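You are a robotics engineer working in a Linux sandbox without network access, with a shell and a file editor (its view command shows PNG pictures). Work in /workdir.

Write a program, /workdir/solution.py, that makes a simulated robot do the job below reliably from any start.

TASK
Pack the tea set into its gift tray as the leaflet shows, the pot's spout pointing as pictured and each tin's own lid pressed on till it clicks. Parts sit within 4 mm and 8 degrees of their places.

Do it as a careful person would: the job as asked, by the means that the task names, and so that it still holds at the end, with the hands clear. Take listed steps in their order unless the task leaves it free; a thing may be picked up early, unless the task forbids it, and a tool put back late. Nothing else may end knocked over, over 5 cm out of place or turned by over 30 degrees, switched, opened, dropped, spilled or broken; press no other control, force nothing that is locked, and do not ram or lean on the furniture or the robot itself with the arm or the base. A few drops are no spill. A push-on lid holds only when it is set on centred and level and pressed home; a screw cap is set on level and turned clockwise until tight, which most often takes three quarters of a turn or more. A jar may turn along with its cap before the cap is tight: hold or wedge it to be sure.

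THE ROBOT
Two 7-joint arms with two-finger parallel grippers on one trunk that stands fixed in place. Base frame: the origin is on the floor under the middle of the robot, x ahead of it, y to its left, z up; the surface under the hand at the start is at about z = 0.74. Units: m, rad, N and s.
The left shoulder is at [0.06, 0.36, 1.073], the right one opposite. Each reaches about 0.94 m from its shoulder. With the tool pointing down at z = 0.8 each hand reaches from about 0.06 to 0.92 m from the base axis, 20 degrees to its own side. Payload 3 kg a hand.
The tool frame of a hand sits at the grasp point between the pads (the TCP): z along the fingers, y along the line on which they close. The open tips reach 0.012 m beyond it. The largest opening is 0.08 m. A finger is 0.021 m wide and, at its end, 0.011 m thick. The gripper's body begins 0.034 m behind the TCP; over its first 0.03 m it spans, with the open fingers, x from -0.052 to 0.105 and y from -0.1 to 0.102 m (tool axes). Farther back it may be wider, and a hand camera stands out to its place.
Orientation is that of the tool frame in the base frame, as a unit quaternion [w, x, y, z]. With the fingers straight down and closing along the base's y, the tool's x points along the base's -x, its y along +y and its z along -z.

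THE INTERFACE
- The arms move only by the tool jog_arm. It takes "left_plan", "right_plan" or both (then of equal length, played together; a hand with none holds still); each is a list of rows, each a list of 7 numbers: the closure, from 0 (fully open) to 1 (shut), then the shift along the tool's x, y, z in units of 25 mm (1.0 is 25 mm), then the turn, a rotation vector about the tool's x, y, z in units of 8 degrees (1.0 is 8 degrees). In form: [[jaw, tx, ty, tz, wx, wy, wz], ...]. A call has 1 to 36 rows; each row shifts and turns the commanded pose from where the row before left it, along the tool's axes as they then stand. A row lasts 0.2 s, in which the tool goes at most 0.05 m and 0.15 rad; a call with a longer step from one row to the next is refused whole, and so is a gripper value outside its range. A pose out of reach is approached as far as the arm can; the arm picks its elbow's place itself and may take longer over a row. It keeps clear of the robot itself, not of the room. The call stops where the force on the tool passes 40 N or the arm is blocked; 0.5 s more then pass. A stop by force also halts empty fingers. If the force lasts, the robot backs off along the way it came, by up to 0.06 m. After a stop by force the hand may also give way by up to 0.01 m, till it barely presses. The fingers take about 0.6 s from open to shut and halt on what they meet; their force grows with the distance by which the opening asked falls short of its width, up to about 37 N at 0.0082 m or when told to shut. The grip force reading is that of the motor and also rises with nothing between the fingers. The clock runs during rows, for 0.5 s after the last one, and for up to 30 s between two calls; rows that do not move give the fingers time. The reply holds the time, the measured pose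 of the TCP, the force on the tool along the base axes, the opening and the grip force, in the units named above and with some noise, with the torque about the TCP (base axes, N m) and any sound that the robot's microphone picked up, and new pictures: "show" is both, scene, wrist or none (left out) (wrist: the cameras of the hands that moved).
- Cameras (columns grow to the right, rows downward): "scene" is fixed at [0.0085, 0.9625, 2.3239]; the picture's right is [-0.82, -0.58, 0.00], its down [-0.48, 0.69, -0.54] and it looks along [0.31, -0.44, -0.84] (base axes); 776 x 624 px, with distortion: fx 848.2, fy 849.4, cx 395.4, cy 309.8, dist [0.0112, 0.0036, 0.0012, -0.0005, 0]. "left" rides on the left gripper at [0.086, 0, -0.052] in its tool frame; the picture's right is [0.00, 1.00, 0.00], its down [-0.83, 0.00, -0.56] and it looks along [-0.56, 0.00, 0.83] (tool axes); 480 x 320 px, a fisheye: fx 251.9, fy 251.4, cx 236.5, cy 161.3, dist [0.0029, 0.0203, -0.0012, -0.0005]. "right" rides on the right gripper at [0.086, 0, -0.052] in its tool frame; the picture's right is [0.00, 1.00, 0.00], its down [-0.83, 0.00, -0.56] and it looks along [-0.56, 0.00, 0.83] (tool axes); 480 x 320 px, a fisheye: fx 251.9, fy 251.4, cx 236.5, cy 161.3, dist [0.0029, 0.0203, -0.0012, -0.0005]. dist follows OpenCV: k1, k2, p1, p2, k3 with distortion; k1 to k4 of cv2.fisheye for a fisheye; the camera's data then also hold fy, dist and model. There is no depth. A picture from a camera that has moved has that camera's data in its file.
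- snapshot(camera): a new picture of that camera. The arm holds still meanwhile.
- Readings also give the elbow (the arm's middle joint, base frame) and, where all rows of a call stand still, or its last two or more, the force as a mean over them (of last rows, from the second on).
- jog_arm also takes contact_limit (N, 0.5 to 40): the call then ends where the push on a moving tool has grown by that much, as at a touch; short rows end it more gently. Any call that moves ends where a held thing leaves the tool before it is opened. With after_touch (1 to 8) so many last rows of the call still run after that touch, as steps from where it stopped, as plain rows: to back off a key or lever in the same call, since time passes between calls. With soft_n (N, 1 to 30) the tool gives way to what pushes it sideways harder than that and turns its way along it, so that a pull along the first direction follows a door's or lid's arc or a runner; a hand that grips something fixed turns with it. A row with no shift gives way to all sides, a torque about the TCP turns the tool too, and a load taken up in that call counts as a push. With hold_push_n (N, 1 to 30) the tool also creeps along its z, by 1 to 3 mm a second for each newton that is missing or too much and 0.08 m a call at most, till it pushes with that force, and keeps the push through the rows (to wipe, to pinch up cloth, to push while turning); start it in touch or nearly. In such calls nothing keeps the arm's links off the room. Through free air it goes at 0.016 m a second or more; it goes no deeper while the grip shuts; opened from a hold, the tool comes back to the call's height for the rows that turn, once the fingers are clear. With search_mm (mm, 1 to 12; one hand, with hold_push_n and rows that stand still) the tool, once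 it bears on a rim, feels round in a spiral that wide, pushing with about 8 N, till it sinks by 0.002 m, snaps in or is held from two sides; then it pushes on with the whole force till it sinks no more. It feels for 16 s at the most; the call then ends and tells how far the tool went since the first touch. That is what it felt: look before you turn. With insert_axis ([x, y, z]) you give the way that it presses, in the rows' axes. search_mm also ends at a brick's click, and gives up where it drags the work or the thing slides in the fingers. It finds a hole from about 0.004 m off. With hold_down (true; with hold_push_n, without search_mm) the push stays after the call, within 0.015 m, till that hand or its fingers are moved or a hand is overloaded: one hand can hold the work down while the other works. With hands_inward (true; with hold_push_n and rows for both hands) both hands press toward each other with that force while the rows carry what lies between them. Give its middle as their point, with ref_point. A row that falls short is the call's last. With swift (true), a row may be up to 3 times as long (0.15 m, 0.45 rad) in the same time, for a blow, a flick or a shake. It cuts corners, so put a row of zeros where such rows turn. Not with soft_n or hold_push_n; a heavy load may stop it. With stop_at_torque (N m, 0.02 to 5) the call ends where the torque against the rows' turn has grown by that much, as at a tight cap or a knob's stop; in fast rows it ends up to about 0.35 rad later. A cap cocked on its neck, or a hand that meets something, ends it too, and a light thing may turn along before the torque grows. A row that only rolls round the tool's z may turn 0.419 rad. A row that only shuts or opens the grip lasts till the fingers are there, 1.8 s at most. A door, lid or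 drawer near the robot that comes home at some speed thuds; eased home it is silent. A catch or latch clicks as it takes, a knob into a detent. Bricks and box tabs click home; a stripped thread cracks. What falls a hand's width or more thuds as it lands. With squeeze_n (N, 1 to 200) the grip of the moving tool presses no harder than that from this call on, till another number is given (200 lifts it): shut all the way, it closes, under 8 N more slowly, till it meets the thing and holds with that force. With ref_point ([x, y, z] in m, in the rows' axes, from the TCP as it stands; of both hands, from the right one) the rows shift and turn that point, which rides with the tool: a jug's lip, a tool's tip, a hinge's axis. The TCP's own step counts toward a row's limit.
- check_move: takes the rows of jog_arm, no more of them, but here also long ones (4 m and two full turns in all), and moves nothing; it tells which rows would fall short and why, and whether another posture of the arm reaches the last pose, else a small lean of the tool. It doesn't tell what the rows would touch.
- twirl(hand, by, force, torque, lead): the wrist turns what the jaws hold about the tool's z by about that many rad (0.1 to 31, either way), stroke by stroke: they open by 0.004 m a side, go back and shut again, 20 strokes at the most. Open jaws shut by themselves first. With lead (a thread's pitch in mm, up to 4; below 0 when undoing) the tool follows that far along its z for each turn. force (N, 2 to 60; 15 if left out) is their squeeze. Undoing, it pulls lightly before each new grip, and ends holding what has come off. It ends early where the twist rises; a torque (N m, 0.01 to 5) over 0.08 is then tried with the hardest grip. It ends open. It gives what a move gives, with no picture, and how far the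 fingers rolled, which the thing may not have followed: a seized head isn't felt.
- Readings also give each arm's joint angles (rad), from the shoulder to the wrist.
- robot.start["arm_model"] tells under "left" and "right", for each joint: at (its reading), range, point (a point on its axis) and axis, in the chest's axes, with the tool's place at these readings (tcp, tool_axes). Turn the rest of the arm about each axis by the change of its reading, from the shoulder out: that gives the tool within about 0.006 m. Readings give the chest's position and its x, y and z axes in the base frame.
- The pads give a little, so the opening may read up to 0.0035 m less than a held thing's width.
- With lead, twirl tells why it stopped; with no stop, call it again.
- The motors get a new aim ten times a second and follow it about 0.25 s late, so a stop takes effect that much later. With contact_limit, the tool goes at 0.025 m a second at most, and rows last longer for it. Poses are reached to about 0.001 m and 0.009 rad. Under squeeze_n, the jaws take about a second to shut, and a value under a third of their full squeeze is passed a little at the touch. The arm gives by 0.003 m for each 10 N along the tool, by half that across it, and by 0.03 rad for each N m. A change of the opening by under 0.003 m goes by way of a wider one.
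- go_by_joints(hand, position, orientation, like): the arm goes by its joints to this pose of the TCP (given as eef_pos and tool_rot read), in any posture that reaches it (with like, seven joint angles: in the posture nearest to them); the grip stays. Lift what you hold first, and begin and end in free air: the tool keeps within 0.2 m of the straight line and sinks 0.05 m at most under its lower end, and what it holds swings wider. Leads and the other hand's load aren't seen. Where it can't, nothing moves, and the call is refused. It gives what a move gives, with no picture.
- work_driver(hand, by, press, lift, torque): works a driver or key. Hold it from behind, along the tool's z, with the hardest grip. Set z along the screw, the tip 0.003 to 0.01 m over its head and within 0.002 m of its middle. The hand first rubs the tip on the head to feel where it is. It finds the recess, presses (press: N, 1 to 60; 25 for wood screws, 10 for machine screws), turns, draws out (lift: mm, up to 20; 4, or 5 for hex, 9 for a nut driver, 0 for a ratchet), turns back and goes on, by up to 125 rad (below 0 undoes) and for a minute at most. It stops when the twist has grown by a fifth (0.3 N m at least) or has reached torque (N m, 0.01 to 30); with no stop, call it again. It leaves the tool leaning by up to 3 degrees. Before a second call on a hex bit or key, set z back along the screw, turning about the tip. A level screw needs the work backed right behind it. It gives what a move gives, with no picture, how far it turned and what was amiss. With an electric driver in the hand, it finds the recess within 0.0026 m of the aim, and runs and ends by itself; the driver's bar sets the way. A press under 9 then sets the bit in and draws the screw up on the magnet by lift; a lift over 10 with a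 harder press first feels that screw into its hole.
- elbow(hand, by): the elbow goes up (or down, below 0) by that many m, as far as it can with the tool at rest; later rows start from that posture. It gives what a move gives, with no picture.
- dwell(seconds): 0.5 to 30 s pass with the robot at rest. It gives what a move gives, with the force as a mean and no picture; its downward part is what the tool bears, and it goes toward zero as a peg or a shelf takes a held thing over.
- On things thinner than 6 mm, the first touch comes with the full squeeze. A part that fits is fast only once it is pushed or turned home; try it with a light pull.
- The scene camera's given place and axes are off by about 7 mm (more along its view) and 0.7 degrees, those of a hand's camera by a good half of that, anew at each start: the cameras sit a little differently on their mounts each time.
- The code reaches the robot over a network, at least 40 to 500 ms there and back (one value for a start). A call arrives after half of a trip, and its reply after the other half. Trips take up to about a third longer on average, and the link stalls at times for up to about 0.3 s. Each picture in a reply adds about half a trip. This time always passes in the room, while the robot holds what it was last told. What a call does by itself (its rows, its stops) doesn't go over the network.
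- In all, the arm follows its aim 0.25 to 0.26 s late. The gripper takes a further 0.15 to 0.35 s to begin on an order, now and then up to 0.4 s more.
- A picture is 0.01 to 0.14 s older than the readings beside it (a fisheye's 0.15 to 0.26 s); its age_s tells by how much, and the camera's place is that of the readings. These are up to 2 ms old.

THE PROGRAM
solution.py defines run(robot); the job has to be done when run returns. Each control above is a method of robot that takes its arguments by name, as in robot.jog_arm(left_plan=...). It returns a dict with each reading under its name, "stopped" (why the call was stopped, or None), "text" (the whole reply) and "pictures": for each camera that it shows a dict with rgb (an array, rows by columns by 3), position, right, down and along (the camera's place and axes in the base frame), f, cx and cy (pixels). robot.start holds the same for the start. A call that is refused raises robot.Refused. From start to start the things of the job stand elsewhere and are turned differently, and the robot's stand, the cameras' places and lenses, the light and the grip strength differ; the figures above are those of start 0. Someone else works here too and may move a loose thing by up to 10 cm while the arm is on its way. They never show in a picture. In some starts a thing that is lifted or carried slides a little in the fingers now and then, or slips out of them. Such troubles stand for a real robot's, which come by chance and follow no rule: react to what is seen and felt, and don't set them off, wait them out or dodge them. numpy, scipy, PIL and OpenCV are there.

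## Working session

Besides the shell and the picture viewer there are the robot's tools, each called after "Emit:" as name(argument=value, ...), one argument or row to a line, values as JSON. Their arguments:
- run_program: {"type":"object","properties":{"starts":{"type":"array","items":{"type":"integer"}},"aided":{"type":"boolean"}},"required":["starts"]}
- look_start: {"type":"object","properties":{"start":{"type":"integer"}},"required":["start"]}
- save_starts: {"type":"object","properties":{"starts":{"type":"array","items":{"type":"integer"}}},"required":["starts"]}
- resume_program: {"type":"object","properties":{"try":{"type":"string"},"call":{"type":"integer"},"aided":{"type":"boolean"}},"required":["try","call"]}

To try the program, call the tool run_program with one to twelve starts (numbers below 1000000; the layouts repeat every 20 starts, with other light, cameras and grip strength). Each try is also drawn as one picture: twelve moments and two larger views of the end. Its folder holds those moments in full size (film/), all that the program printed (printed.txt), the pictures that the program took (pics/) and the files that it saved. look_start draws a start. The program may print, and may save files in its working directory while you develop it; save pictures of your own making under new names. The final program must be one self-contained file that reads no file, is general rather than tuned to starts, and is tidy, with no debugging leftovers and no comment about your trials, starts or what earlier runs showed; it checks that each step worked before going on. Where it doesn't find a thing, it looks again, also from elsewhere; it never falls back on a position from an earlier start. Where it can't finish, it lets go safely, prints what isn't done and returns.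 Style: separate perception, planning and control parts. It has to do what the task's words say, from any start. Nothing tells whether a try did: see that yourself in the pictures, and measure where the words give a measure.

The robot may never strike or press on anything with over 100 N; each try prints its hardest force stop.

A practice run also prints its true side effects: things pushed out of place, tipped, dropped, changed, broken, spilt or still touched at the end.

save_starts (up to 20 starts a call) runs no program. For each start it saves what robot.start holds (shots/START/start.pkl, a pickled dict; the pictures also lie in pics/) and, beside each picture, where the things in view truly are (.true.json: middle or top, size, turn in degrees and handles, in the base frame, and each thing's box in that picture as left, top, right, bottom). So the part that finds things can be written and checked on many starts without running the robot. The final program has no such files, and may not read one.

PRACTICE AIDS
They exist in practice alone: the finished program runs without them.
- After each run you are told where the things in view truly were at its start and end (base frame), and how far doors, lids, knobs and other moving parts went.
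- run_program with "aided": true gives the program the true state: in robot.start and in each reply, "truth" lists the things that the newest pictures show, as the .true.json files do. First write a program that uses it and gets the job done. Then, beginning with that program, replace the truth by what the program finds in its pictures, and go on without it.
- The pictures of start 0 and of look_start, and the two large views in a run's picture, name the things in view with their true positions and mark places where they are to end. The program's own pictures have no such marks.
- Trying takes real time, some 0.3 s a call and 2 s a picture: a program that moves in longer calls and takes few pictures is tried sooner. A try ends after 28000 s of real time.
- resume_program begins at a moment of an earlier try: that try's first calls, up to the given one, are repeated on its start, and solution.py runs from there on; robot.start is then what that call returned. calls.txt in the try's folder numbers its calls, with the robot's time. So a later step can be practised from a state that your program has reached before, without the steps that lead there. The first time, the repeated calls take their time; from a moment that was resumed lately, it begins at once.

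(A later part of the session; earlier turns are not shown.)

```bash
cd /workdir; cat src/35_fit* src/37_leaflet*
```

```text
# ======================================================================================
# Perception: the pose of one part
# ======================================================================================

@dataclass(eq=False)
class Solid:
    """A shape at a pose."""
    shape: Shape
    pose: np.ndarray = None
    score: float = 0.0

    @property
    def middle(self):
        return apply(self.pose, self.shape.centre)

    @property
    def cloud(self):
        return apply(self.pose, self.shape.cloud)

    def hides(self, points, eye, margin=1.5 * MM):
        """Whether it stands between each point and the eye, or nearly so."""
        back = inverse(self.pose)
        points, eye = apply(back, points), apply(back, eye)
        rays, towards = unit(eye - points), self.shape.centre - points
        aside = towards - rays * np.maximum((towards * rays).sum(1), 0)[:, None]
        near = np.linalg.norm(aside, axis=1) < self.shape.reach + margin
        if near.any():
            near[near] = self.shape.blocks(points[near] + margin * unit(aside[near]), eye)
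        return near


def best_of(fits):
    return max(fits, key=lambda fit: fit.score)


def placed(shape, rotation, middle):
    return pose_of(rotation, middle - rotation @ shape.centre)


def best_views(views, point, count):
    """The views that show the surroundings of a point most closely, steeply and wholly."""
    ring = point + 0.018 * radial(np.arange(0, 360, 45))
    merits = [view.sees(view.project(ring)).mean() ** 2 * max(unit(view.eye - point)[2], 0)
              / np.linalg.norm(view.eye - point) for view in views]
    return [views[i] for i in np.argsort(merits)[::-1][:count] if merits[i] > 0.4]


class Contour:
    """A shape's contour in one view, with the edges that the picture shows within reach (m) of it."""

    def __init__(self, shape, pose, view, reach, others=()):
        points, directions, materials = shape.outline(apply(inverse(pose), view.eye))
        points, directions = apply(pose, points), directions @ pose[:3, :3].T
        pixels, normals, scale = view.across(points, directions)
        seen = view.sees(pixels) & view.sees(pixels + 3 * normals) & ~hidden(points, view.eye, others)
        self.visible = seen.mean() if len(seen) else 0.0
        seen = np.flatnonzero(seen)[::1 + seen.sum() // 160]
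        self.points, self.directions, self.scale = points[seen], directions[seen], scale[seen]
        self.pixels, self.normals, self.materials = pixels[seen], normals[seen], materials[seen]
        self.reach = max(2.0, reach * view.focal[0] / np.linalg.norm(view.eye - apply(pose, shape.centre)))
        self.offsets, self.strength = self._edges(view) if len(seen) else (np.zeros(0), np.zeros(0))

    def _edges(self, view):
        change, steps = profiles(view.balanced, self.pixels, self.normals, self.reach)
        grey = change.mean(-1)
        contrast = np.sqrt(grey ** 2 + 4 * ((change - grey[..., None]) ** 2).sum(-1))
        contrast = contrast / (sample(view.balanced, self.pixels).mean(-1, keepdims=True) + 0.25)
        line = self.pixels[:, None] + np.arange(steps[0] - 2.5, steps[-1] + 2.6, 0.5)[:, None] * self.normals[:, None]
        share = view.share(self.materials, line)
        belonging = ndimage.uniform_filter1d(0.25 + share[:, :-10] * (1 - 0.5 * share[:, 10:]), 7, axis=1)
        return edge_offsets(contrast / (contrast + 0.4) * belonging, steps, self.reach)

    def matches(self):
        """For each point, how surely (0 to 1) there is an edge right at it, but for a small shift of the view."""
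        shift = robust_step(self.normals, self.offsets, self.strength, 1.0, np.eye(2) * (1 + self.strength.sum() / 8))
        misses = (self.offsets - self.normals @ shift) / (0.45 * self.reach)
        return np.minimum(self.strength / 0.2, 1) * np.exp(-0.5 * misses ** 2)


def spread(shift, tilt, spin, axes=np.eye(3)):
    """The stiffness of a prior with those spreads: shifts (mm) along the axes, degrees about x and y, and about z."""
    deviations = np.r_[np.broadcast_to(shift, 3) * MM, np.radians(np.r_[np.broadcast_to(tilt, 2), spin])]
    frame = np.kron(np.eye(2), axes)
    return frame @ np.diag(deviations ** -2.0) @ frame.T


FREE = spread(30, 60, 60)


def fit_shape(shape, pose, views, reaches, prior=FREE, others=(), expected=None):
    """Moves a shape till its contours lie on the pictures' edges; the prior ties it to the expected pose.

    The arm's own errors shift each view by a pixel or so, which is allowed for.
    """
    expected = pose if expected is None else expected
    slack = np.eye(2 * len(views)) * 1.5
    for reach in reaches:
        pivot = apply(pose, shape.centre)
        contours = [Contour(shape, pose, view, reach * MM, others) for view in views]
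        rows = np.concatenate([c.scale[:, None] * np.c_[c.directions, np.cross(c.points - pivot, c.directions)]
                               for c in contours])
        rows = np.c_[rows, block_diag(*[c.normals for c in contours])]
        offsets = np.concatenate([c.offsets for c in contours])
        weights = np.concatenate([c.strength * 150 * c.visible / max(len(c.strength), 1) for c in contours])
        tolerance = np.concatenate([np.full(len(c.offsets), c.reach / 3) for c in contours])
        back = np.r_[apply(expected, shape.centre) - pivot,
                     Rotation.from_matrix(expected[:3, :3] @ pose[:3, :3].T).as_rotvec()]
        stiffness = block_diag(prior + spread(reach, 4 * reach, 4 * reach), slack)
        step = robust_step(rows, offsets, weights, tolerance, stiffness, np.r_[prior @ back, 0 * slack[0]])
        pose = nudged(pose, step[:6], pivot)
    return pose


def fringe(shape, pose, view):
    """Points just outside a shape's silhouette, and the material inside each."""
    eye = apply(inverse(pose), view.eye)
    points, directions, materials = shape.outline(eye)
    points = (points + 4 * MM * directions)[::3]
    outside = ~shape.blocks(points + 2 * shape.reach * unit(points - eye), eye)
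    return apply(pose, points[outside]), materials[::3][outside]


def agreement(shape, pose, views, others=()):
    """How well the views bear a pose out (0 to 1): edges on its contour, its colours inside and not outside."""
    edges, spill, weight, inside = 0.0, 0.0, 0.0, []
    for view in views:
        contour = Contour(shape, pose, view, 1.6 * MM, others)
        if contour.visible < 0.15:
            continue
        face, materials = shape.face(apply(inverse(pose), view.eye))
        samples = []
        for points, materials in ((apply(pose, face), materials), fringe(shape, pose, view)):
            pixels = view.project(points)
            seen = view.sees(pixels) & ~hidden(points, view.eye, others)
            samples.append((materials[seen], view.share(materials[seen], pixels[seen])))
        inside.append(samples[0])
        spill += contour.visible * samples[1][1].sum() / max(len(samples[1][1]), 1)
        edges += contour.visible * contour.matches().mean()
        weight += contour.visible
    if not inside:
        return 0.0
    materials, shares = map(np.concatenate, zip(*inside))
    counts = np.bincount(materials)
    votes = np.minimum(counts, 30)
    filling = np.exp(votes @ np.log((np.bincount(materials, shares) + 0.5) / (counts + 1)) / max(votes.sum(), 1))
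    return edges / max(weight, 0.4) * np.sqrt(filling * (1 - spill / weight))


def slide(shape, pose, views):
    """Slides a pose over the ground to where the shape's colours fill it best; also returns how well they do."""
    steps = np.linspace(-0.55, 0.55, 11) * shape.reach
    shifts = np.stack(np.meshgrid(steps, steps, 0), -1).reshape(-1, 3)
    total, weight = 0, 0.3
    for view in views:
        face, materials = shape.face(apply(inverse(pose), view.eye), 120)
        middle = apply(pose, shape.centre)
        moves = view.project(middle + shifts) - view.project(middle)
        for sign, (points, materials) in ((1, (apply(pose, face), materials)), (-0.8, fringe(shape, pose, view))):
            pixels = view.project(points)[:, None] + moves
            rarity = np.maximum(np.bincount(materials)[materials], 4) ** -0.5
            seen = view.sees(pixels) * rarity[:, None] / (rarity.sum() + 1e-9)
            total = total + sign * (view.share(materials, pixels) * seen).sum(0)
            weight = weight + 0.5 * seen.sum(0)
    merit = total / weight
    return shifted(pose, shifts[merit.argmax()]), merit.max()


def spun(pose, degrees):
    return pose @ pose_of(turn("z", degrees))


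def best_spin(shape, pose, views, others=()):
    """The pose turned about the shape's own axis to where its spout, lip, head or labels match."""
    for angles in (np.arange(0, shape.period, 12), np.arange(-8, 9, 2)):
        pose = spun(pose, angles[np.argmax([agreement(shape, spun(pose, angle), views, others) for angle in angles])])
    return pose


def attitudes(shape, stance):
    """Rotations from which to start fitting a part that is 'upright', 'leaning' or 'lying'."""
    if shape.long:
        rolls = {"upright": (0,), "leaning": (-25, 25), "lying": (-65, 65, 180)}[stance]
        return [turn("z", heading) @ turn("x", roll) for heading in range(0, 180, 15) for roll in rolls]
    rings = {"upright": [(0, 1)], "leaning": [(10, 3), (28, 6)], "lying": [(55, 10), (90, 12), (125, 8), (180, 1)]}
    return [turn(radial(np.array(360 * i / count)), tilt) for tilt, count in rings[stance] for i in range(count)]


def resolve(shape, place, views, ground, others, stance):
    """The best pose of a part that rests near a place in that stance, as a Solid with its score."""
    def fitted(pose, reaches, spin=60):
        prior = spread((30, 30, 4), 0.1 if stance == "upright" else 30, 60) + spread(1e3, 1e3, spin, pose[:3, :3])
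        pose = fit_shape(shape, pose, views, reaches, prior, others)
        return Solid(shape, pose, agreement(shape, pose, views, others))

    trials = []
    for rotation in attitudes(shape, stance):
        middle = np.r_[place[:2], ground - ((shape.cloud - shape.centre) @ rotation[2]).min()]
        trials.append(slide(shape, placed(shape, rotation, middle), views[:3]))
    trials.sort(key=lambda trial: -trial[1])
    fits = [fitted(pose, (6, 4, 3, 2)) for pose, merit in trials[:1 if stance == "upright" else 9] if merit > 0.12]
    fits = sorted((fit for fit in fits if fit.score > 0.15), key=lambda fit: -fit.score)[:2]
    if shape.period and not shape.long:
        fits = [fitted(best_spin(shape, fit.pose, views[:2], others), (3, 2, 2, 1.5), spin=0.7) for fit in fits]
    else:
        fits = [fitted(fit.pose, (3, 2, 2, 1.5, 1.5)) for fit in fits]
    return best_of([Solid(shape), *fits])


def colour_map(plan, views, height, names=MATERIALS, masks=None):
    """For each cell of a plan, how likely it holds each of the named materials, and how well it was seen."""
    total, weights = np.zeros((len(names), *plan.shape), np.float32), np.zeros(plan.shape, np.float32)
    for i, view in enumerate(views):
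        pixels, weight = plan.lay(view, height)
        if masks:
            weight *= cv2.remap(masks[i], pixels, None, cv2.INTER_NEAREST)
        weights += weight
        for layer, name in zip(total, names):
            layer += cv2.remap(view.shares[MATERIAL_INDEX[name]], pixels, None, cv2.INTER_LINEAR) * weight
    return total / (255 * weights + 5), weights


def likely_places(shape, plan, colours, count):
    """The places at which a shape's colours gather into a spot of about its size, the likeliest first."""
    own = np.unique(shape.materials)
    layer = np.minimum(colours[own].sum(0), 1)
    near, wide = (cv2.GaussianBlur(layer, (0, 0), sigma / plan.cell)
                  for sigma in shape.reach * np.array([0.35, 0.85]))
    merit = near - wide
    for material in own:
        merit = merit * np.clip(0.2 + cv2.GaussianBlur(colours[material], (0, 0), 0.012 / plan.cell) * 8, 0, 1)
    peaks = (merit == ndimage.maximum_filter(merit, int(0.035 / plan.cell))) & (merit > 0.04)
    return plan.xy[peaks][np.argsort(-merit[peaks])[:count]]


# ======================================================================================
# The job as the leaflet shows it
# ======================================================================================

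@dataclass(eq=False)
class Part(Solid):
    name: str = ""
    seat: np.ndarray = None  # its pose when packed, in the frame of the tray or of its base
    base: Solid = None  # the part that it is the lid of
    joined: Shape = None  # for a lid that clicks on: the shape that it and its base then make together
    packed: bool = False

    @property
    def clicks(self):
        return self.joined is not None


def leaflet_parts():
    """The parts in the order of the leaflet's steps. Their shapes' axes are drawn parallel to the tray's."""
    def in_pocket(name, shape, pocket):
        x, y, _ = POCKETS[pocket]
        return Part(shape, name=name, seat=pose_of(position=(x * MM, y * MM, -POCKET_DEPTH)))

    def lid_of(base, shape, height, joined=None):
        return Part(shape, name=f"lid of the {base.name}", seat=pose_of(position=height * MM * UP), base=base,
                    joined=joined)

    pot = in_pocket("pot", pot_shape(), "pot")
    colours = ("red", "green", "black")
    tins = [in_pocket(f"{colour} tin", tin_shape(colour), f"tin {i + 1}") for i, colour in enumerate(colours)]
    lids = [lid_of(tin, tin_lid_shape(colour), 36.5, tin_shape(colour, closed=True))
            for tin, colour in zip(tins, colours)]
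    glazes = {"green": cup_shape("celadon"), "white": cup_shape("white"), "blue": cup_shape("blue")}
    cups = [in_pocket(f"cup {i + 1} ({glaze})", glazes[glaze], f"cup {i + 1}")
            for i, glaze in enumerate(("green", "white", "blue", "blue", "white", "green"))]
    scoop = Part(scoop_shape(), name="scoop", seat=pose_of(position=(SLOT[0] * MM, SLOT[1] * MM, -SLOT_DEPTH)))
    return [pot, lid_of(pot, pot_lid_shape(), 36.5), in_pocket("jug", jug_shape(), "jug"), *tins, *lids,
            scoop, in_pocket("tortoise", tortoise_shape(), "tortoise"), *cups]
```

```bash
cd /workdir; cat src/40_scene* src/50_kin* src/52_room*
```

```text
# ======================================================================================
# Perception: the scene as a whole
# ======================================================================================

def overlapping(a, b):
    """Whether two solids claim the same room."""
    if np.linalg.norm(a.middle - b.middle) > a.shape.reach + b.shape.reach:
        return False
    shares = []
    for one, other in ((a, b), (b, a)):
        hull = other.shape.hull
        local = apply(inverse(other.pose), one.cloud[:200])
        shares.append(((local @ hull[:, :3].T + hull[:, 3]).max(1) < 0).mean())
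    return max(shares) > 0.15


class Scene:
    """What is known of the table: the tray, the board, the clutter and the parts."""

    SURE, LIKELY = 0.66, 0.40  # scores

    def __init__(self, tray):
        self.tray = tray
        self.parts = leaflet_parts()
        self.board_top = tray[2, 3] - TRAY_THICKNESS
        self.table_top = self.board_top - BOARD_THICKNESS
        self.board, self.board_half = tray, TRAY_HALF
        self.plan = Plan(tray[:3, 3] + (0.12, 0, 0), np.array([0.45, 0.75]), 2 * MM)
        self.colourful = np.zeros(self.plan.shape, bool)
        self.leaflet = np.zeros(self.plan.shape, bool)

    def known(self, but=()):
        return [part for part in self.parts if part.pose is not None and part not in but]

    def missing(self):
        return [part for part in self.parts if part.pose is None]

    def around(self, point, but=(), radius=0.13):
        return [part for part in self.known(but) if np.linalg.norm(part.middle[:2] - point[:2]) < radius]

    def goal(self, part):
        if part.base is None:
            return self.tray @ part.seat
        base = part.base.pose if part.base.packed else self.goal(part.base)
        return pose_of(self.tray[:3, :3], apply(base, part.seat[:3, 3]))

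    def seated(self, part):
        """Whether a part sits in its place, with room to spare within the task's bounds."""
        miss = inverse(self.goal(part)) @ part.pose
        turned = abs(wrapped(heading_of(miss[:3, 0]), part.shape.period)) if part.shape.period else 0
        shift = apply(miss, part.shape.centre) - part.shape.centre
        return np.hypot(*shift[:2]) < 3.2 * MM and abs(shift[2]) < 3 * MM and tilt_of(miss) < 6 and turned < 6

    def join(self, lid):
        """From its click on, a lid and its base are one part."""
        lid.base.shape, lid.packed = lid.joined, True
        self.parts.remove(lid)

    def unpack(self, part):
        for other in self.parts:
            other.packed &= part not in (other, other.base)

    def on_tray(self, part):
        return bool(within(self.tray, TRAY_HALF, part.middle))

    def ground(self, points):
        """The height of the table, the board or the tray's top under each point."""
        return np.where(within(self.tray, TRAY_HALF, points), self.tray[2, 3],
                        np.where(within(self.board, self.board_half, points), self.board_top, self.table_top))

    def floors(self, place, but=()):
        """The heights at which a part may rest near a place: on the ground, in a pocket or on a packed part."""
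        floors = [float(self.ground(place))]
        for other in self.parts:
            if other.base is None and np.linalg.norm(self.goal(other)[:2, 3] - place[:2]) < 0.018:
                taken = other.packed and other not in but
                floors.append(other.cloud[:, 2].max() - 7 * MM if taken else self.goal(other)[2, 3])
        return floors

    def clutter(self):
        """The heights of the other things on the table, taken to rise steeply from their outlines."""
        heights = 0
        for mask, highest in ((self.colourful, 0.04), (self.leaflet, 0.26)):
            depth = cv2.distanceTransform(mask.astype(np.uint8), cv2.DIST_L2, 3) * self.plan.cell
            heights = np.maximum(heights, mask * np.minimum(4 * MM + 1.5 * depth, highest))
        return heights

    def find_board(self, views):
        plan = Plan(self.tray[:3, 3], np.array([0.36, 0.63]), 3 * MM)
        colours, _ = colour_map(plan, views, self.board_top, ["board"])
        grey = cv2.morphologyEx((colours[0] > 0.4).astype(np.uint8), cv2.MORPH_OPEN, np.ones((5, 5)))
        labels, _ = ndimage.label(grey | within(self.tray, TRAY_HALF + 0.015, plan.xy))
        board = labels == labels[plan.index(self.tray[:3, 3])]
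        (x, y), size, heading = cv2.minAreaRect(plan.xy[board].astype(np.float32))
        self.board = pose_of(turn("z", heading), (x, y, self.board_top))
        self.board_half = np.array(size) / 2 + plan.cell / 2

    def find_leaflet(self, views):
        """Takes the large patch behind the board that is not the table's wood for the standing leaflet."""
        colours, weight = colour_map(self.plan, views, self.table_top, ["wood"])
        behind = (within(shifted(self.tray, self.tray[:3, 1] * 0.5), (0.35, 0.35), self.plan.xy)
                  & ~within(self.board, self.board_half + 0.06, self.plan.xy))
        patch = ndimage.binary_opening(behind & ((weight < 0.1) | (colours[0] < 0.4)), np.ones((15, 15)))
        self.leaflet = ndimage.binary_fill_holes(patch)

    def map_clutter(self, views):
        """Marks what is colourful and no known part, wherever the views show the table well."""
        masks = []
        for view in views:
            mask = np.ones(view.clear.shape, np.uint8)
            for solid in self.known():
                outline = cv2.convexHull(view.project(solid.cloud[:300]).astype(np.int32))
                cv2.fillConvexPoly(mask, outline, 0)
                cv2.polylines(mask, [outline], True, 0, int(7 * view.focal[0] * MM / (view.eye - solid.middle)[2]))
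            masks.append(mask)
        dull = ("board", "wood", "black", "brown", "cream", "white", "steel")
        colours, weight = colour_map(self.plan, views, self.table_top + 5 * MM, dull, masks)
        seen = weight > 0.25
        colourful = ndimage.binary_opening(seen & (colours.sum(0) < 0.5), np.ones((3, 3)))
        self.colourful = np.where(seen, colourful, self.colourful) & ~within(self.tray, TRAY_HALF + 0.025, self.plan.xy)
        for part in self.known():
            self.colourful[self.plan.index(part.cloud)] = False

    def track_tray(self, views):
        """Updates the poses of the tray and all that is packed in it; tells whether it is about where it was."""
        tray, share = fit_tray(views, self.tray, (10, 7, 5, 3, 2, 2), self.known(), firmness=100)
        if share > 0.5:
            self.move_tray(tray)
        return share > 0.5

    def move_tray(self, tray):
        for part in self.parts:
            if part.packed:
                part.pose = tray @ inverse(self.tray) @ part.pose
        self.tray = tray

    def leads(self, views, centre, half_size, count):
        """The shapes of the missing parts, each with the free places in a region where its colours gather."""
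        plan = Plan(centre, np.broadcast_to(half_size, 2), 3 * MM)
        colours, _ = colour_map(plan, views, self.board_top + 0.016)
        leads = []
        for shape in dict.fromkeys(part.shape for part in self.missing()):
            places = [place for place in likely_places(shape, plan, colours, 4 * count)
                      if not self.around(place, radius=0.016) and not self.leaflet[self.plan.index(place)]]
            leads += [(shape, place) for place in places[:count]]
        return leads

    def hiders(self, point, but=()):
        return [*self.around(point, but), Felt(self.tray)]

    def fit_upright(self, shape, place, views):
        ground = float(self.ground(place))
        views = best_views(views, np.r_[place[:2], ground + 0.015], 4)
        return resolve(shape, place, views, ground, self.hiders(place), "upright") if views else Solid(shape)

    def examine(self, shape, place, views, but=()):
        """The best pose of a shape near a place, whether it stands, leans or lies there."""
        floors, others = self.floors(place, but), self.hiders(place, but)

        def in_stance(stance):
            return best_of([resolve(shape, place, views, floor, others, stance) for floor in floors])

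        best = in_stance("upright")
        for stance, needed in (("leaning", 0.25 < best.score < 0.9), ("lying", best.score < self.SURE)):
            fit = in_stance(stance) if needed else best
            if fit.score > best.score + 0.02 and tilt_of(fit.pose) > 6:
                best = fit
        return best

    def refit(self, part, views, prior=None):
        """The part's pose fitted anew, for when it has hardly moved; the score is that of the first view."""
        if prior is None:
            prior = spread(5, 0.1 if tilt_of(part.pose) < 1 else 5, 0.7, part.pose[:3, :3])
        others = self.hiders(part.middle, but=[part])
        pose = fit_shape(part.shape, part.pose, views, (4, 3, 2, 1.5, 1.5), prior, others)
        return Solid(part.shape, pose, agreement(part.shape, pose, views[:1], others))

    def review(self, part, views, thorough):
        """Updates a part's pose from close views, or forgets it if they show that it has gone."""
        views = best_views(views, part.middle, 3)
        if len(views) < 2 and not thorough:
            return
        fits = [self.refit(part, views)]
        fits[0].score = agreement(part.shape, fits[0].pose, views, self.hiders(part.middle, but=[part]))
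        if thorough or fits[0].score < self.LIKELY:
            fits.append(self.examine(part.shape, part.middle, views, but=[part]))
        best = best_of(fits)
        part.pose, part.score = best.pose if best.score > 0.8 * self.LIKELY else None, best.score
        if part.packed and (part.pose is None or not self.seated(part)):
            self.unpack(part)

    def fit_held(self, part, view):
        """The pose of a part in the fingers, where it may have slid or swung since it was gripped."""
        fits, others = [], self.around(part.middle, but=[part])
        for reaches, shift, tilt, trust in (((3, 2, 1.5, 1.5), (1.5, 0.7, 0.7), (0.5, 1), 1.0),
                                            ((8, 6, 4, 3, 2, 1.5), (8, 1, 8), (3, 20), 0.85)):
            prior = spread(shift, tilt, 0.7, view.tool[:3, :3])
            pose = fit_shape(part.shape, part.pose, [view], reaches, prior, others)
            fits.append(Solid(part.shape, pose, trust * agreement(part.shape, pose, [view], others)))
        return best_of(fits)

    def assign(self, fits, least):
        """Gives the best of the fits to missing parts of their shapes."""
        for fit in sorted(fits, key=lambda fit: -fit.score):
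            twins = [part for part in self.missing() if part.shape is fit.shape]
            if twins and fit.score > least:
                part = min(twins, key=lambda part: np.linalg.norm(self.goal(part)[:3, 3] - fit.middle))
                apart = [other for other in self.known() if other is not part.base and other.base is not part]
                if not any(overlapping(fit, other) for other in apart):
                    part.pose, part.score = fit.pose, fit.score

# ======================================================================================
# Planning: reach
# ======================================================================================

DOWN = np.diag([-1.0, 1.0, -1.0])  # fingers down, closing along y, the camera on the robot's side


def attitude(heading, pitch=0.0):
    """The tool's axes at that heading; a positive pitch raises the camera's side of the hand."""
    return turn("z", heading) @ turn("y", pitch) @ DOWN


def lean_of(pose):
    """The rotation vector by which the tool leans from straight down."""
    return Rotation.from_matrix(swing(-UP, pose[:3, 2])).as_rotvec()


class Kinematics:
    """The arm's joints, for judging its reach."""

    STRETCHED = 0.47  # the elbow's angle when the arm is straight

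    def __init__(self, start, hand):
        model = start["arm_model"][hand]
        chest = pose_of(np.array(start["chest axes"], float).T, start["chest position"])
        self.side = 1 if hand == "left" else -1
        self.zero = np.array(model["at"])
        self.limits = np.array(model["range"]).T
        self.points = apply(chest, np.array(model["point"]))
        self.axes = unit(np.array(model["axis"]) @ chest[:3, :3].T)
        self.tool = chest @ pose_of(Rotation.from_matrix(np.array(model["tool_axes"]).T).as_matrix(), model["tcp"])
        self.shoulder = self.points[0]

    def bearing(self, points):
        return heading_of(points - self.shoulder)

    def roll(self, poses):
        """The hand's heading apart from its lean, unwound to lie within the travel of the last joint."""
        middle = self.bearing(poses[..., :3, 3]) - 45 * self.side
        heading = np.degrees(np.arctan2(-poses[..., 1, 0] - poses[..., 0, 1], poses[..., 1, 1] - poses[..., 0, 0]))
        return middle + wrapped(heading - middle)

    def glide(self, start, goal, fine=False):
        """Poses from start to goal along a straight line, with the hand rolling the way its joint allows."""
        lean0, lean1, roll0, roll1 = lean_of(start), lean_of(goal), self.roll(start), self.roll(goal)
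        degrees = max(abs(roll1 - roll0), np.degrees(np.linalg.norm(lean1 - lean0)))
        count = 1 + int(degrees / 8 + np.linalg.norm((goal - start)[:3, 3]) / 0.015 if fine else degrees / 36)
        return [pose_of(Rotation.from_rotvec(lean0 + t * (lean1 - lean0)).as_matrix()
                        @ attitude(roll0 + t * (roll1 - roll0)), start[:3, 3] + t * (goal[:3, 3] - start[:3, 3]))
                for t in np.arange(1, count + 1) / count]

    def forward(self, joints):
        """For rows of joint angles: the tool's axes and place, and each joint's axis and a point on it."""
        rotation, shift = np.tile(np.eye(3), (len(joints), 1, 1)), np.zeros((len(joints), 3))
        axes, points = [], []
        for axis, point, angle in zip(self.axes, self.points, (joints - self.zero).T[..., None, None]):
            axes.append(rotation @ axis)
            points.append(rotation @ point + shift)
            cross = np.array([[0, -axis[2], axis[1]], [axis[2], 0, -axis[0]], [-axis[1], axis[0], 0]])
            rotation = rotation @ (np.eye(3) + np.sin(angle) * cross + (1 - np.cos(angle)) * (cross @ cross))
            shift = points[-1] - rotation @ point
        return rotation @ self.tool[:3, :3], rotation @ self.tool[:3, 3] + shift, np.stack(axes, 1), np.stack(points, 1)

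    def solve(self, poses):
        """For each pose, with the elbow up: the angle (rad) that the tightest joint has left, or -1 out of reach."""
        poses = np.asarray(poses)
        bearing = np.radians(self.bearing(poses[:, :3, 3]))
        joints = np.tile([0, 0.4, 0, 1.9, 0, 0.85, 0], (len(poses), 1))
        joints[:, 0] = -self.side * bearing
        joints[:, 6] = self.side * (np.radians(self.roll(poses)) - bearing)
        ease = np.array([1, 1, 0.4, 1, 1, 1, 1])
        left = np.arange(len(poses))
        for _ in range(25):
            rotations, places, axes, points = self.forward(joints[left])
            spin = np.cross(rotations, poses[left, :3, :3], axis=1).sum(-1) / 2
            miss = np.c_[poses[left, :3, 3] - places, 0.3 * spin]
            columns = np.dstack([np.cross(axes, places[:, None] - points), 0.3 * axes]) * ease[:, None]
            gram = columns.transpose(0, 2, 1) @ columns + 2e-4 * np.eye(6)
            step = (columns @ np.linalg.solve(gram, miss[..., None]))[..., 0] * ease
            joints[left] += step / np.maximum(1, abs(step).max(1, keepdims=True) / 0.35)
            joints[:, 3] = np.maximum(joints[:, 3], self.STRETCHED)
            left = left[np.linalg.norm(miss, axis=1) > 2 * MM]
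            if not len(left):
                break
        spare = np.minimum(joints - self.limits[0], self.limits[1] - joints)
        spare[:, 3] = np.minimum(spare[:, 3], joints[:, 3] - self.STRETCHED)
        spare[:, 5] = np.minimum(spare[:, 5], joints[:, 5])
        spare[left] = -1.0
        return spare.min(1)

    def reaches(self, point):
        """Whether the hand gets to a point with its fingers down."""
        return self.solve([pose_of(attitude(self.bearing(point)), point)])[0] > 0.1


# ======================================================================================
# Planning: room for the hand
# ======================================================================================

def skin(boxes, spacing):
    """Points all over the surfaces of boxes."""
    points = []
    for low, high in boxes:
        axes = [np.linspace(a, b, 1 + int(np.ceil((b - a) / spacing))) for a, b in zip(low, high)]
        grid = np.stack(np.meshgrid(*axes), -1).reshape(-1, 3)
        points.append(grid[(np.isclose(grid, low) | np.isclose(grid, high)).any(1)])
    return np.concatenate(points).astype(np.float32)


PALM_SKIN = np.r_[skin(PALM_BOXES[[0, 3, 4]], 12 * MM), skin(PALM_BOXES[1:3], 18 * MM)]
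FINGER_SKIN = skin(finger_boxes(0), 5.5 * MM)
FINGER_SIDES = np.repeat([1, -1], len(FINGER_SKIN) // 2)[:, None] * np.float32([0, 0.5, 0])


def hand_points(tools, openings):
    """Points on the fingers and on the rest of the hand, for each of a number of tool poses."""
    tools = np.asarray(tools, np.float32)
    fingers = FINGER_SKIN + np.float32(openings).reshape(-1, 1, 1) * FINGER_SIDES
    return [points @ tools[:, :3, :3].transpose(0, 2, 1) + tools[:, None, :3, 3] for points in (fingers, PALM_SKIN)]


class Terrain:
    """The heights of the ground and of all that stands on it, widened by each of a few margins."""

    MARGINS = (2, 4, 6, 10, 20)  # mm

    def __init__(self, scene, solids):
        self.plan = scene.plan
        heights = (scene.ground(self.plan.xy) + scene.clutter()).astype(np.float32)
        for solid in solids:
            points = apply(solid.pose, solid.shape.points)
            np.maximum.at(heights, self.plan.index(points), points[:, 2])
        self.heights = {}
        for margin in self.MARGINS:
            size = 1 + 2 * round(margin * MM / self.plan.cell)
            self.heights[margin] = cv2.dilate(heights, cv2.getStructuringElement(cv2.MORPH_ELLIPSE, (size, size)))

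    def headroom(self, points, margin):
        """The least height of each set of points over whatever lies within the margin of them."""
        return (points[..., 2] - self.heights[margin][self.plan.index(points)]).min(-1)

    def room(self, tools, openings):
        """For each tool pose, the widest margin (mm) that the fingers keep to their sides; 0 if the hand touches."""
        room = np.zeros(len(tools))
        for first in range(0, len(tools), 500):
            batch = slice(first, first + 500)
            fingers, palm = hand_points(tools[batch], openings[batch])
            clear = self.headroom(palm, 6) > 3 * MM
            for margin in self.MARGINS[:-1]:
                clear &= self.headroom(fingers, margin) > MM
                room[batch][clear] = margin
        return room

    def rise(self, tools, opening, load=None, margin=20, clearance=12 * MM):
        """How far each tool pose must rise for the hand, and the points that it holds, to pass over everything."""
        points = hand_points(tools, opening)
        if load is not None:
            points.append(np.array([apply(tool, load) for tool in tools]))
        return clearance - np.min([self.headroom(group, margin) for group in points], axis=0)

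    def route(self, body, start, goal, opening, load=None):
        """The legs of a way from start to goal: straight up, across above everything, and straight down."""
        way = np.array([start, *body.glide(start, goal, fine=True)])
        cruise = (way[:, 2, 3] + self.rise(way, opening, load)).max()
        first, last = (shifted(pose, UP * max(cruise - pose[2, 3], 0)) for pose in (start, goal))
        return [first], body.glide(first, last), [goal]
```

```bash
cd /workdir; cat src/55_moves* src/70_arm*
```

```text
# ======================================================================================
# Planning: moves
# ======================================================================================

MOST_LEAN, MOST_ROLL = 62, 13  # degrees from straight down, and of the closing line from level
FINGER_GAP = 3 * MM  # the least by which each open finger stands off a part


@dataclass
class Move:
    """One hand takes a part and sets it down at the target pose."""
    part: Part
    hand: str
    held: np.ndarray  # the part's pose in the tool frame
    width: float
    gaps: tuple  # how far each finger stands off, when taking and when leaving
    target: np.ndarray
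    final: bool  # whether the target is the part's place in the tray


def slant_costs(tools):
    """A cost that grows as the hand leans and as its closing line leaves the level; infinite past the bounds."""
    lean = np.degrees(np.arccos(np.clip(-tools[..., 2, 2], -1, 1)))
    roll = np.degrees(np.arcsin(np.clip(abs(tools[..., 2, 1]), 0, 1)))
    return np.where((lean < MOST_LEAN) & (roll < MOST_ROLL), lean / 12 + roll / 3, np.inf)


def room_costs(room):
    return np.where(room > 0, np.interp(room, (2, 4, 6, 10), (3, 1.2, 0.5, 0)), np.inf)


def reach_costs(body, tools):
    """A cost that grows as a joint nears its limit, at the poses or on the way down to them."""
    spare = body.solve(np.r_[tools, pose_of(position=0.06 * UP) @ tools]).reshape(2, -1).min(0)
    return np.where(spare > 0.04, np.interp(spare, (0.04, 0.15, 0.4), (4, 1.5, 0)), np.inf)


def repeat_costs(tools, failed):
    """A cost for each likeness to a tool pose that has failed."""
    return sum(1.5 * np.exp(-((tools - pose)[:, :3] ** 2 @ (3, 3, 3, 1000)).sum(1)) for pose in failed)


def grasp_attitudes(shape, pose):
    """Tool axes, in the shape's frame, that close across its axis; for a shape with flat ends also along it."""
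    tilted = tilt_of(pose) > 3
    level = heading_of(np.cross(UP, pose[2, :3])) % 10 if tilted else 0
    headings = (0, 180) if shape.long else np.arange(0, 360, 10) + level
    pitches = np.arange(-180, 180, 5) if tilted else (0, -10, 10, -20, 20, -30, 30, 45)
    across = Rotation.from_euler("ZY", list(itertools.product(headings, pitches)), degrees=True).as_matrix() @ DOWN
    ends = list(itertools.product(headings, (-90, 90)))
    along = Rotation.from_euler("ZX", ends, degrees=True).as_matrix() @ DOWN
    return [rotations[np.isfinite(slant_costs(pose[:3, :3] @ rotations))] for rotations in (across, along)]


def grasps_of(shape, pose):
    """The grasps that suit a shape at that pose: tool poses in the shape's frame, their widths and their costs."""
    across, along = grasp_attitudes(shape, pose)
    kinds = [(across, *grip) for grip in shape.grips] + [(along, shape.height / 2, 5 * MM)] * shape.flat_ends
    tools, widths, costs = [], [], []
    for rank, (rotations, height, depth) in enumerate(kinds):
        x, y, z = np.moveaxis((shape.cloud - height * UP).astype(np.float32) @ rotations.astype(np.float32), -1, 0)
        swept = (abs(x) < 11.5 * MM) & (z < 12.5 * MM - depth)
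        bearing = swept & (abs(x) < 6 * MM) & (abs(z) < 4 * MM)
        near, far = (y * swept).max(1), (-y * swept).max(1)
        good = ((np.maximum(near, far) < (abs(y) * bearing).max(1) + 1.5 * MM) & (abs(near - far) < 1.5 * MM)
                & (z.min(1) + depth > -31 * MM) & (near + far < OPENING - 4 * FINGER_GAP))
        tools += [pose_of(rotation, height * UP - depth * rotation[:, 2]) for rotation in rotations[good]]
        widths.append((near + far)[good])
        costs.append(rank + abs(rotations[good, 2, 0]))
    return np.reshape(tools, (-1, 4, 4)), np.concatenate(widths), np.concatenate(costs)


def distinct(poses):
    """The indices of the different poses, and for each pose its number among those."""
    keys = poses[:, :3].round(4).reshape(-1, 12) @ np.sqrt(np.arange(2, 14))
    return np.unique(keys.round(9), return_index=True, return_inverse=True)[1:]


class Planner:
    """Chooses the next move: straight into the tray if it can, else by way of a free spot on the board."""

    def __init__(self, scene, bodies):
        self.scene, self.bodies = scene, bodies
        self.hand = None  # the one that is out over the table
        self.carried = None  # the move whose part is in that hand
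        self.failed = {hand: [] for hand in bodies}  # tool poses of moves that came to nothing

    def takes(self, part, terrain):
        """The grasps for which there is room where the part lies, with their widths, costs and margins."""
        if self.carried:
            return [np.array([value]) for value in (inverse(self.carried.held), self.carried.width, 0, 2)]
        grasps, widths, costs = grasps_of(part.shape, part.pose)
        sag = (part.cloud[:, 2] - self.scene.ground(part.cloud)).min()
        sag = 0 if self.scene.on_tray(part) else np.clip(sag, -3 * MM, 3 * MM)
        tools = shifted(part.pose, -sag * UP) @ grasps
        room = terrain.room(tools, widths + 2 * FINGER_GAP)
        costs = costs + slant_costs(tools) + room_costs(room)
        return [values[room > 0] for values in (grasps, widths, costs, room)]

    def best_move(self, part, targets, penalties, final):
        """The cheapest pairing of a grasp and a target for which there is room and reach at both ends."""
        terrain = Terrain(self.scene, self.scene.known(but=[part]))
        grasps, widths, costs, rooms = self.takes(part, terrain)
        if not len(grasps) or not len(targets):
            return None
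        taking, leaving = part.pose @ grasps, targets[:, None] @ grasps
        turning = 1 - (leaving[..., :3, 0] * taking[:, :3, 0]).sum(-1)
        pairs = penalties[:, None] + costs + slant_costs(leaving) + 0.2 * turning
        order = np.argsort(pairs, axis=None)[:min(np.isfinite(pairs).sum(), 30000)]
        for first in range(0, len(order), 3000):
            target, grasp = np.unravel_index(order[first:first + 3000], pairs.shape)
            index, back = distinct(leaving[target, grasp])
            room = terrain.room(leaving[target, grasp][index], widths[grasp][index] + 2 * FINGER_GAP)[back]
            total = pairs[target, grasp] + room_costs(room)
            fitting = np.argsort(total)[:(room > 0).sum()]
            for group in np.split(fitting, [300]):
                hand, best = self.best_reach(taking[grasp[group]], leaving[target[group], grasp[group]], total[group])
                if hand:
                    k = group[best]
                    gaps = [FINGER_GAP + (margin - 2) * MM / 2 for margin in (rooms[grasp[k]], room[k])]
                    held, width = inverse(grasps[grasp[k]]), widths[grasp[k]]
                    return Move(part, hand, held, width, gaps, targets[target[k]], final)
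        return None

    def best_reach(self, taking, leaving, costs):
        """The hand and the index of the pair of tool poses that cost least with reach counted in, or Nones."""
        best, least = (None, None), np.inf
        if len(costs):
            tools = np.r_[taking, leaving]
            index, back = distinct(tools)
            for hand in [self.hand] if self.carried else HANDS:
                extra = reach_costs(self.bodies[hand], tools[index]) + repeat_costs(tools[index], self.failed[hand])
                total = costs + extra[back].reshape(2, -1).sum(0) + 0.8 * (hand != self.hand)
                if total.min() < least:
                    best, least = (hand, total.argmin()), total.min()
        return best

    def into_tray(self, part):
        goal = self.scene.goal(part)
        if any(overlapping(Solid(part.shape, goal), other) for other in self.scene.known(but=[part, part.base])):
            return None
        targets = np.array([spun(goal, angle) for angle in range(0, 360, part.shape.period or 10)])
        return self.best_move(part, targets, np.zeros(len(targets)), final=True)

    def free_spots(self, part, shun):
        """Places on the board that have room, and that a hand which can pack the part reaches; with their costs."""
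        scene, plan = self.scene, self.scene.plan
        heights = Terrain(scene, scene.known(but=[part])).heights[2]
        level = abs(heights - scene.board_top) < MM
        inset, clear = (cv2.distanceTransform(mask.astype(np.uint8), cv2.DIST_L2, 3) * plan.cell
                        for mask in (level, heights < scene.board_top + MM))
        goal = scene.goal(part)[:3, 3]
        costs = 50 * np.clip(0.08 - clear, 0, None) + 3 * np.linalg.norm(plan.xy - goal[:2], axis=-1)
        costs[inset < np.hypot(*part.shape.cloud[:, :2].T).max() + 12 * MM] = np.inf
        for point in shun:
            costs += 60 * np.clip(0.12 - np.linalg.norm(plan.xy - point[:2], axis=-1), 0, None)
        packers = [body for body in self.bodies.values() if body.reaches(goal + 0.03 * UP)]
        spots = []
        while len(spots) < 20 and np.isfinite(costs.min()):
            cost, spot = costs.min(), np.r_[plan.xy.reshape(-1, 2)[costs.argmin()], scene.board_top]
            costs[np.linalg.norm(plan.xy - spot[:2], axis=-1) < 0.035] = np.inf
            if any(body.reaches(spot + 0.03 * UP) for body in packers):
                spots.append((spot, cost))
        return spots

    def onto_board(self, part, shun=()):
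        """A move that leaves a part at a free spot, upright or at least more nearly so."""
        tilt, up = tilt_of(part.pose), part.pose[2, :3]
        axis = unit(np.cross(UP, up)) if tilt > 1 else np.array([1.0, 0.0, 0.0])
        leans = [(0, 0)] + [(lean, lean / 5) for lean in (12, 24, 60, 90, 105) if lean < tilt - 35]
        leans += [(tilt, 30)] * int(tilt > 45)
        wanted = heading_of(self.scene.goal(part)[:3, 0])
        targets, penalties = [], []
        for spot, cost in self.free_spots(part, shun):
            for (lean, penalty), angle in itertools.product(leans, range(-180, 180, 20)):
                rotation = turn("z", wanted + angle) @ turn(axis, -lean)
                lowest = ((part.shape.cloud - part.shape.centre) @ rotation[2]).min()
                targets.append(placed(part.shape, rotation, spot - lowest * UP))
                penalties.append(cost + penalty + abs(wrapped(angle, part.shape.period or 1)) / 90)
        return self.best_move(part, np.array(targets), np.array(penalties), final=False)

    def hemmed_in_by(self, part):
        """A part beside the tray that could no longer be taken once this one is packed, if there is one."""
        packed = [other for other in self.scene.parts if other.packed]
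        coming = Solid(part.shape, self.scene.goal(part))
        near = self.scene.around(coming.middle, [part, *packed], 0.16)
        if near:
            before, after = Terrain(self.scene, packed), Terrain(self.scene, [*packed, coming])
            for other in near:
                if not len(self.takes(other, after)[0]) and len(self.takes(other, before)[0]):
                    return other
        return None

    def next_move(self, part):
        """The move that brings a part nearer to being packed, which may be to clear another out of its way."""
        goal = self.scene.goal(part)[:3, 3]
        later = self.hemmed_in_by(part)
        move = later and self.onto_board(later, shun=[goal, later.middle]) or self.into_tray(part)
        neighbours = [other for point in (goal, part.middle) for other in self.scene.around(point, but=[part])
                      if not other.packed]
        neighbours.sort(key=lambda other: min(np.linalg.norm(other.middle - point) for point in (goal, part.middle)))
        if move is None and not any(self.scene.on_tray(other) for other in neighbours):
            move = self.onto_board(part, shun=[part.middle] if tilt_of(part.pose) < 10 else [])
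        for other in neighbours:
            move = move or self.onto_board(other, shun=[goal, part.middle])
        return move

# ======================================================================================
# Control: the arms
# ======================================================================================

class Setback(Exception):
    """A step that did not go as planned; the job goes on from a fresh look."""


class Slipped(Setback):
    pass


class Bumped(Setback):
    pass


class OutOfReach(Setback):
    pass


class TrayMoved(Setback):
    pass


class Arm:
    """Moves one hand along poses and keeps its latest readings."""

    SHIFT_UNIT, TURN_UNIT, MOST_ROWS = 0.025, np.radians(8), 36
    FAST, LADEN, CAREFUL, GUARDED, SLOW, CREEP = 0.045, 0.03, 0.012, 0.005, 0.003, 0.0012  # metres per row

    def __init__(self, robot, hand):
        self.robot, self.hand = robot, hand
        self.readings = dict(robot.start)
        self.heard = ""
        self.jaw = 0.0
        self.body = Kinematics(robot.start, hand)
        self.camera = Camera(inverse(self.pose) @ given_pose(robot.start["pictures"][hand]))

    def reading(self, name):
        return self.readings[f"{self.hand}_{name}"]

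    def _call(self, control, **arguments):
        try:
            reply = control(**arguments)
        except self.robot.Refused as refusal:
            raise OutOfReach(str(refusal)) from refusal
        self.readings.update(reply)
        self.heard += str(reply.get("heard", ""))
        return reply

    @property
    def pose(self):
        w, x, y, z = self.reading("tool_rot")
        return pose_of(Rotation.from_quat([x, y, z, w]).as_matrix(), self.reading("eef_pos"))

    @property
    def width(self):
        return self.reading("grip_width")

    def _rows(self, path, stride, start=None, swivel=0.13):
        rows, here = [], self.pose if start is None else start
        for goal in path:
            rotation, shift = here[:3, :3], goal[:3, 3] - here[:3, 3]
            spin = Rotation.from_matrix(rotation.T @ goal[:3, :3]).as_rotvec()
            count = int(np.ceil(max(np.linalg.norm(shift) / stride, np.linalg.norm(spin) / swivel) - 1e-6))
            for _ in range(count):
                rows.append([self.jaw, *rotation.T @ shift / count / self.SHIFT_UNIT, *spin / count / self.TURN_UNIT])
                rotation = rotation @ Rotation.from_rotvec(spin / count).as_matrix()
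            here = goal
        return [[float(value) for value in row] for row in rows]

    def _still(self, count):
        return [[float(self.jaw), 0.0, 0.0, 0.0, 0.0, 0.0, 0.0]] * count

    def _play(self, rows, **options):
        """Runs the rows. Returns whether they ended at a touch, and raises a Setback on any other stop."""
        for first in range(0, len(rows), self.MOST_ROWS):
            plan = {f"{self.hand}_plan": rows[first:first + self.MOST_ROWS]}
            reason = self._call(self.robot.jog_arm, **plan, **options)["stopped"]
            if reason is None:
                continue
            if "as much as was asked" in reason:
                return True
            raise (Slipped if "left the tool" in reason else Bumped)(reason.split(";")[0])
        return False

    def can_follow(self, path):
        rows = self._rows(path, stride=1.0, swivel=1.0) + self._still(1)
        try:
            text = self.robot.check_move(**{f"{self.hand}_plan": rows})["text"]
        except self.robot.Refused:
            return False
        return "fall short" not in text

    def follow(self, *legs, settle=2):
        """Moves along legs, each a list of poses with its stride, pausing between them so as to cut no corner."""
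        rows, here = [], self.pose
        for path, stride in legs:
            leg, here = self._rows(path, stride, here), path[-1]
            rows += self._still(1 if rows and leg else 0) + leg
        self._play(rows + self._still(settle))
        miss = inverse(here) @ self.pose
        if np.linalg.norm(miss[:3, 3]) > 0.012 or Rotation.from_matrix(miss[:3, :3]).magnitude() > 0.08:
            raise OutOfReach(f"the {self.hand} hand fell short of its aim")

    def settle(self):
        self._play(self._still(1))

    def adjust(self, goal, tolerance=0.8 * MM):
        """Brings the hand to a pose close by, taking up the play of its joints."""
        for _ in range(3):
            miss = inverse(goal) @ self.pose
            if np.linalg.norm(miss[:3, 3]) < tolerance and Rotation.from_matrix(miss[:3, :3]).magnitude() < 0.015:
                return
            self.follow(([goal], self.CAREFUL), settle=1)

    def feel(self, goal, stride=CREEP, force=3.0):
        """Moves slowly towards a pose; tells whether it touched something on the way."""
        return self._play(self._rows([goal], stride), contact_limit=force)

    def open_to(self, width, wait=False):
        self.jaw = float(np.clip(1 - width / OPENING, 0, 1))
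        if wait:
            self._play(self._still(3))

    def grip(self, force):
        self.jaw = 1.0
        self._play(self._still(3), squeeze_n=force)

    def push(self, force):
        """Presses along the fingers with that force."""
        self._play(self._still(10), hold_push_n=force)

    def rise(self, by, stride=CAREFUL):
        self.follow(([shifted(self.pose, by * UP)], stride))

    def elbow_sway(self):
        """How far the elbow stands beside the upright plane through the shoulder and the wrist."""
        wrist = apply(self.pose, np.array([0, 0, -0.21])) - self.body.shoulder
        return abs(unit(np.cross(UP, wrist)) @ (self.reading("elbow") - self.body.shoulder))

    def raise_elbow(self):
        self._call(self.robot.elbow, hand=self.hand, by=0.3)

    def look(self):
        reply = self._call(self.robot.snapshot, camera=self.hand)
        return View(reply["pictures"][self.hand], self.camera, self.width)


class Rig:
    """Both arms: one works over the table while the other waits at the side."""

    def __init__(self, robot):
        self.arms = {hand: Arm(robot, hand) for hand in HANDS}
        self.out = set(HANDS)
        self.arm = self.arms["left"]
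        self.scene = None

    def use(self, hand):
        for other in self.out - {hand}:
            self.park(other)
        self.arm, self.out = self.arms[hand], {hand}
        return self.arm

    def park(self, hand):
        self.arm = self.arms[hand]
        side = self.arm.body.side
        self.travel(pose_of(attitude(30 * side), (0.32, 0.7 * side, 1.1)), settle=0)
        self.out.discard(hand)

    def terrain(self, but=()):
        return Terrain(self.scene, self.scene.known(but))

    def route(self, goal, move=None):
        """The legs of a free way to a pose, for the empty hand or for one that carries out a move."""
        arm = self.arm
        if self.scene is None:
            return [(arm.body.glide(arm.pose, goal), arm.FAST)]
        load = apply(move.held, move.part.shape.cloud[:300]) if move else None
        up, across, down = self.terrain([move.part] if move else []).route(arm.body, arm.pose, goal, arm.width, load)
        return [(up, arm.CAREFUL), (across, arm.LADEN if move else arm.FAST), (down, arm.CAREFUL)]

    def way_to(self, goal, move=None, via=()):
        """A route that the arm is known to be able to follow, after first passing through some poses."""
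        arm = self.arm
        for last_try in (False, True):
            if last_try or arm.elbow_sway() > 0.1:
                arm.raise_elbow()
            legs = self.route(goal, move)
            if arm.can_follow([*via, *(pose for path, _ in legs for pose in path)]):
                return legs
        raise OutOfReach(f"the {arm.hand} hand has no way to {goal[:3, 3].round(2)}")

    def travel(self, goal, settle=2):
        self.arm.follow(*self.way_to(goal), settle=settle)

    def approach(self, goal, move=None):
        """Travels to a pose close above things, feeling its way on the last stretch down."""
        self.arm.follow(*self.way_to(goal, move)[:-1], settle=0)
        if self.arm.pose[2, 3] > goal[2, 3] + 3 * MM and self.arm.feel(goal, self.arm.GUARDED, force=5):
            raise Bumped("the hand met something on its way down")
        self.arm.settle()

    def look_at(self, point, distance, heading, pitch):
        """A view of a point from that distance, or from as much higher as the hand needs; None if out of reach."""
        arm, rotation = self.arm, attitude(heading, pitch)
        mount = arm.camera.mount
        pose = pose_of(rotation, point - rotation @ (mount[:3, 3] + distance * mount[:3, 2]))
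        if self.scene:
            pose = shifted(pose, UP * max(self.terrain().rise([pose], OPENING)[0], 0))
        if arm.body.solve([pose])[0] < 0.08:
            return None
        if arm.jaw < 1:
            arm.open_to(OPENING)
        try:
            self.travel(pose)
        except OutOfReach:
            return None
        return arm.look()
```

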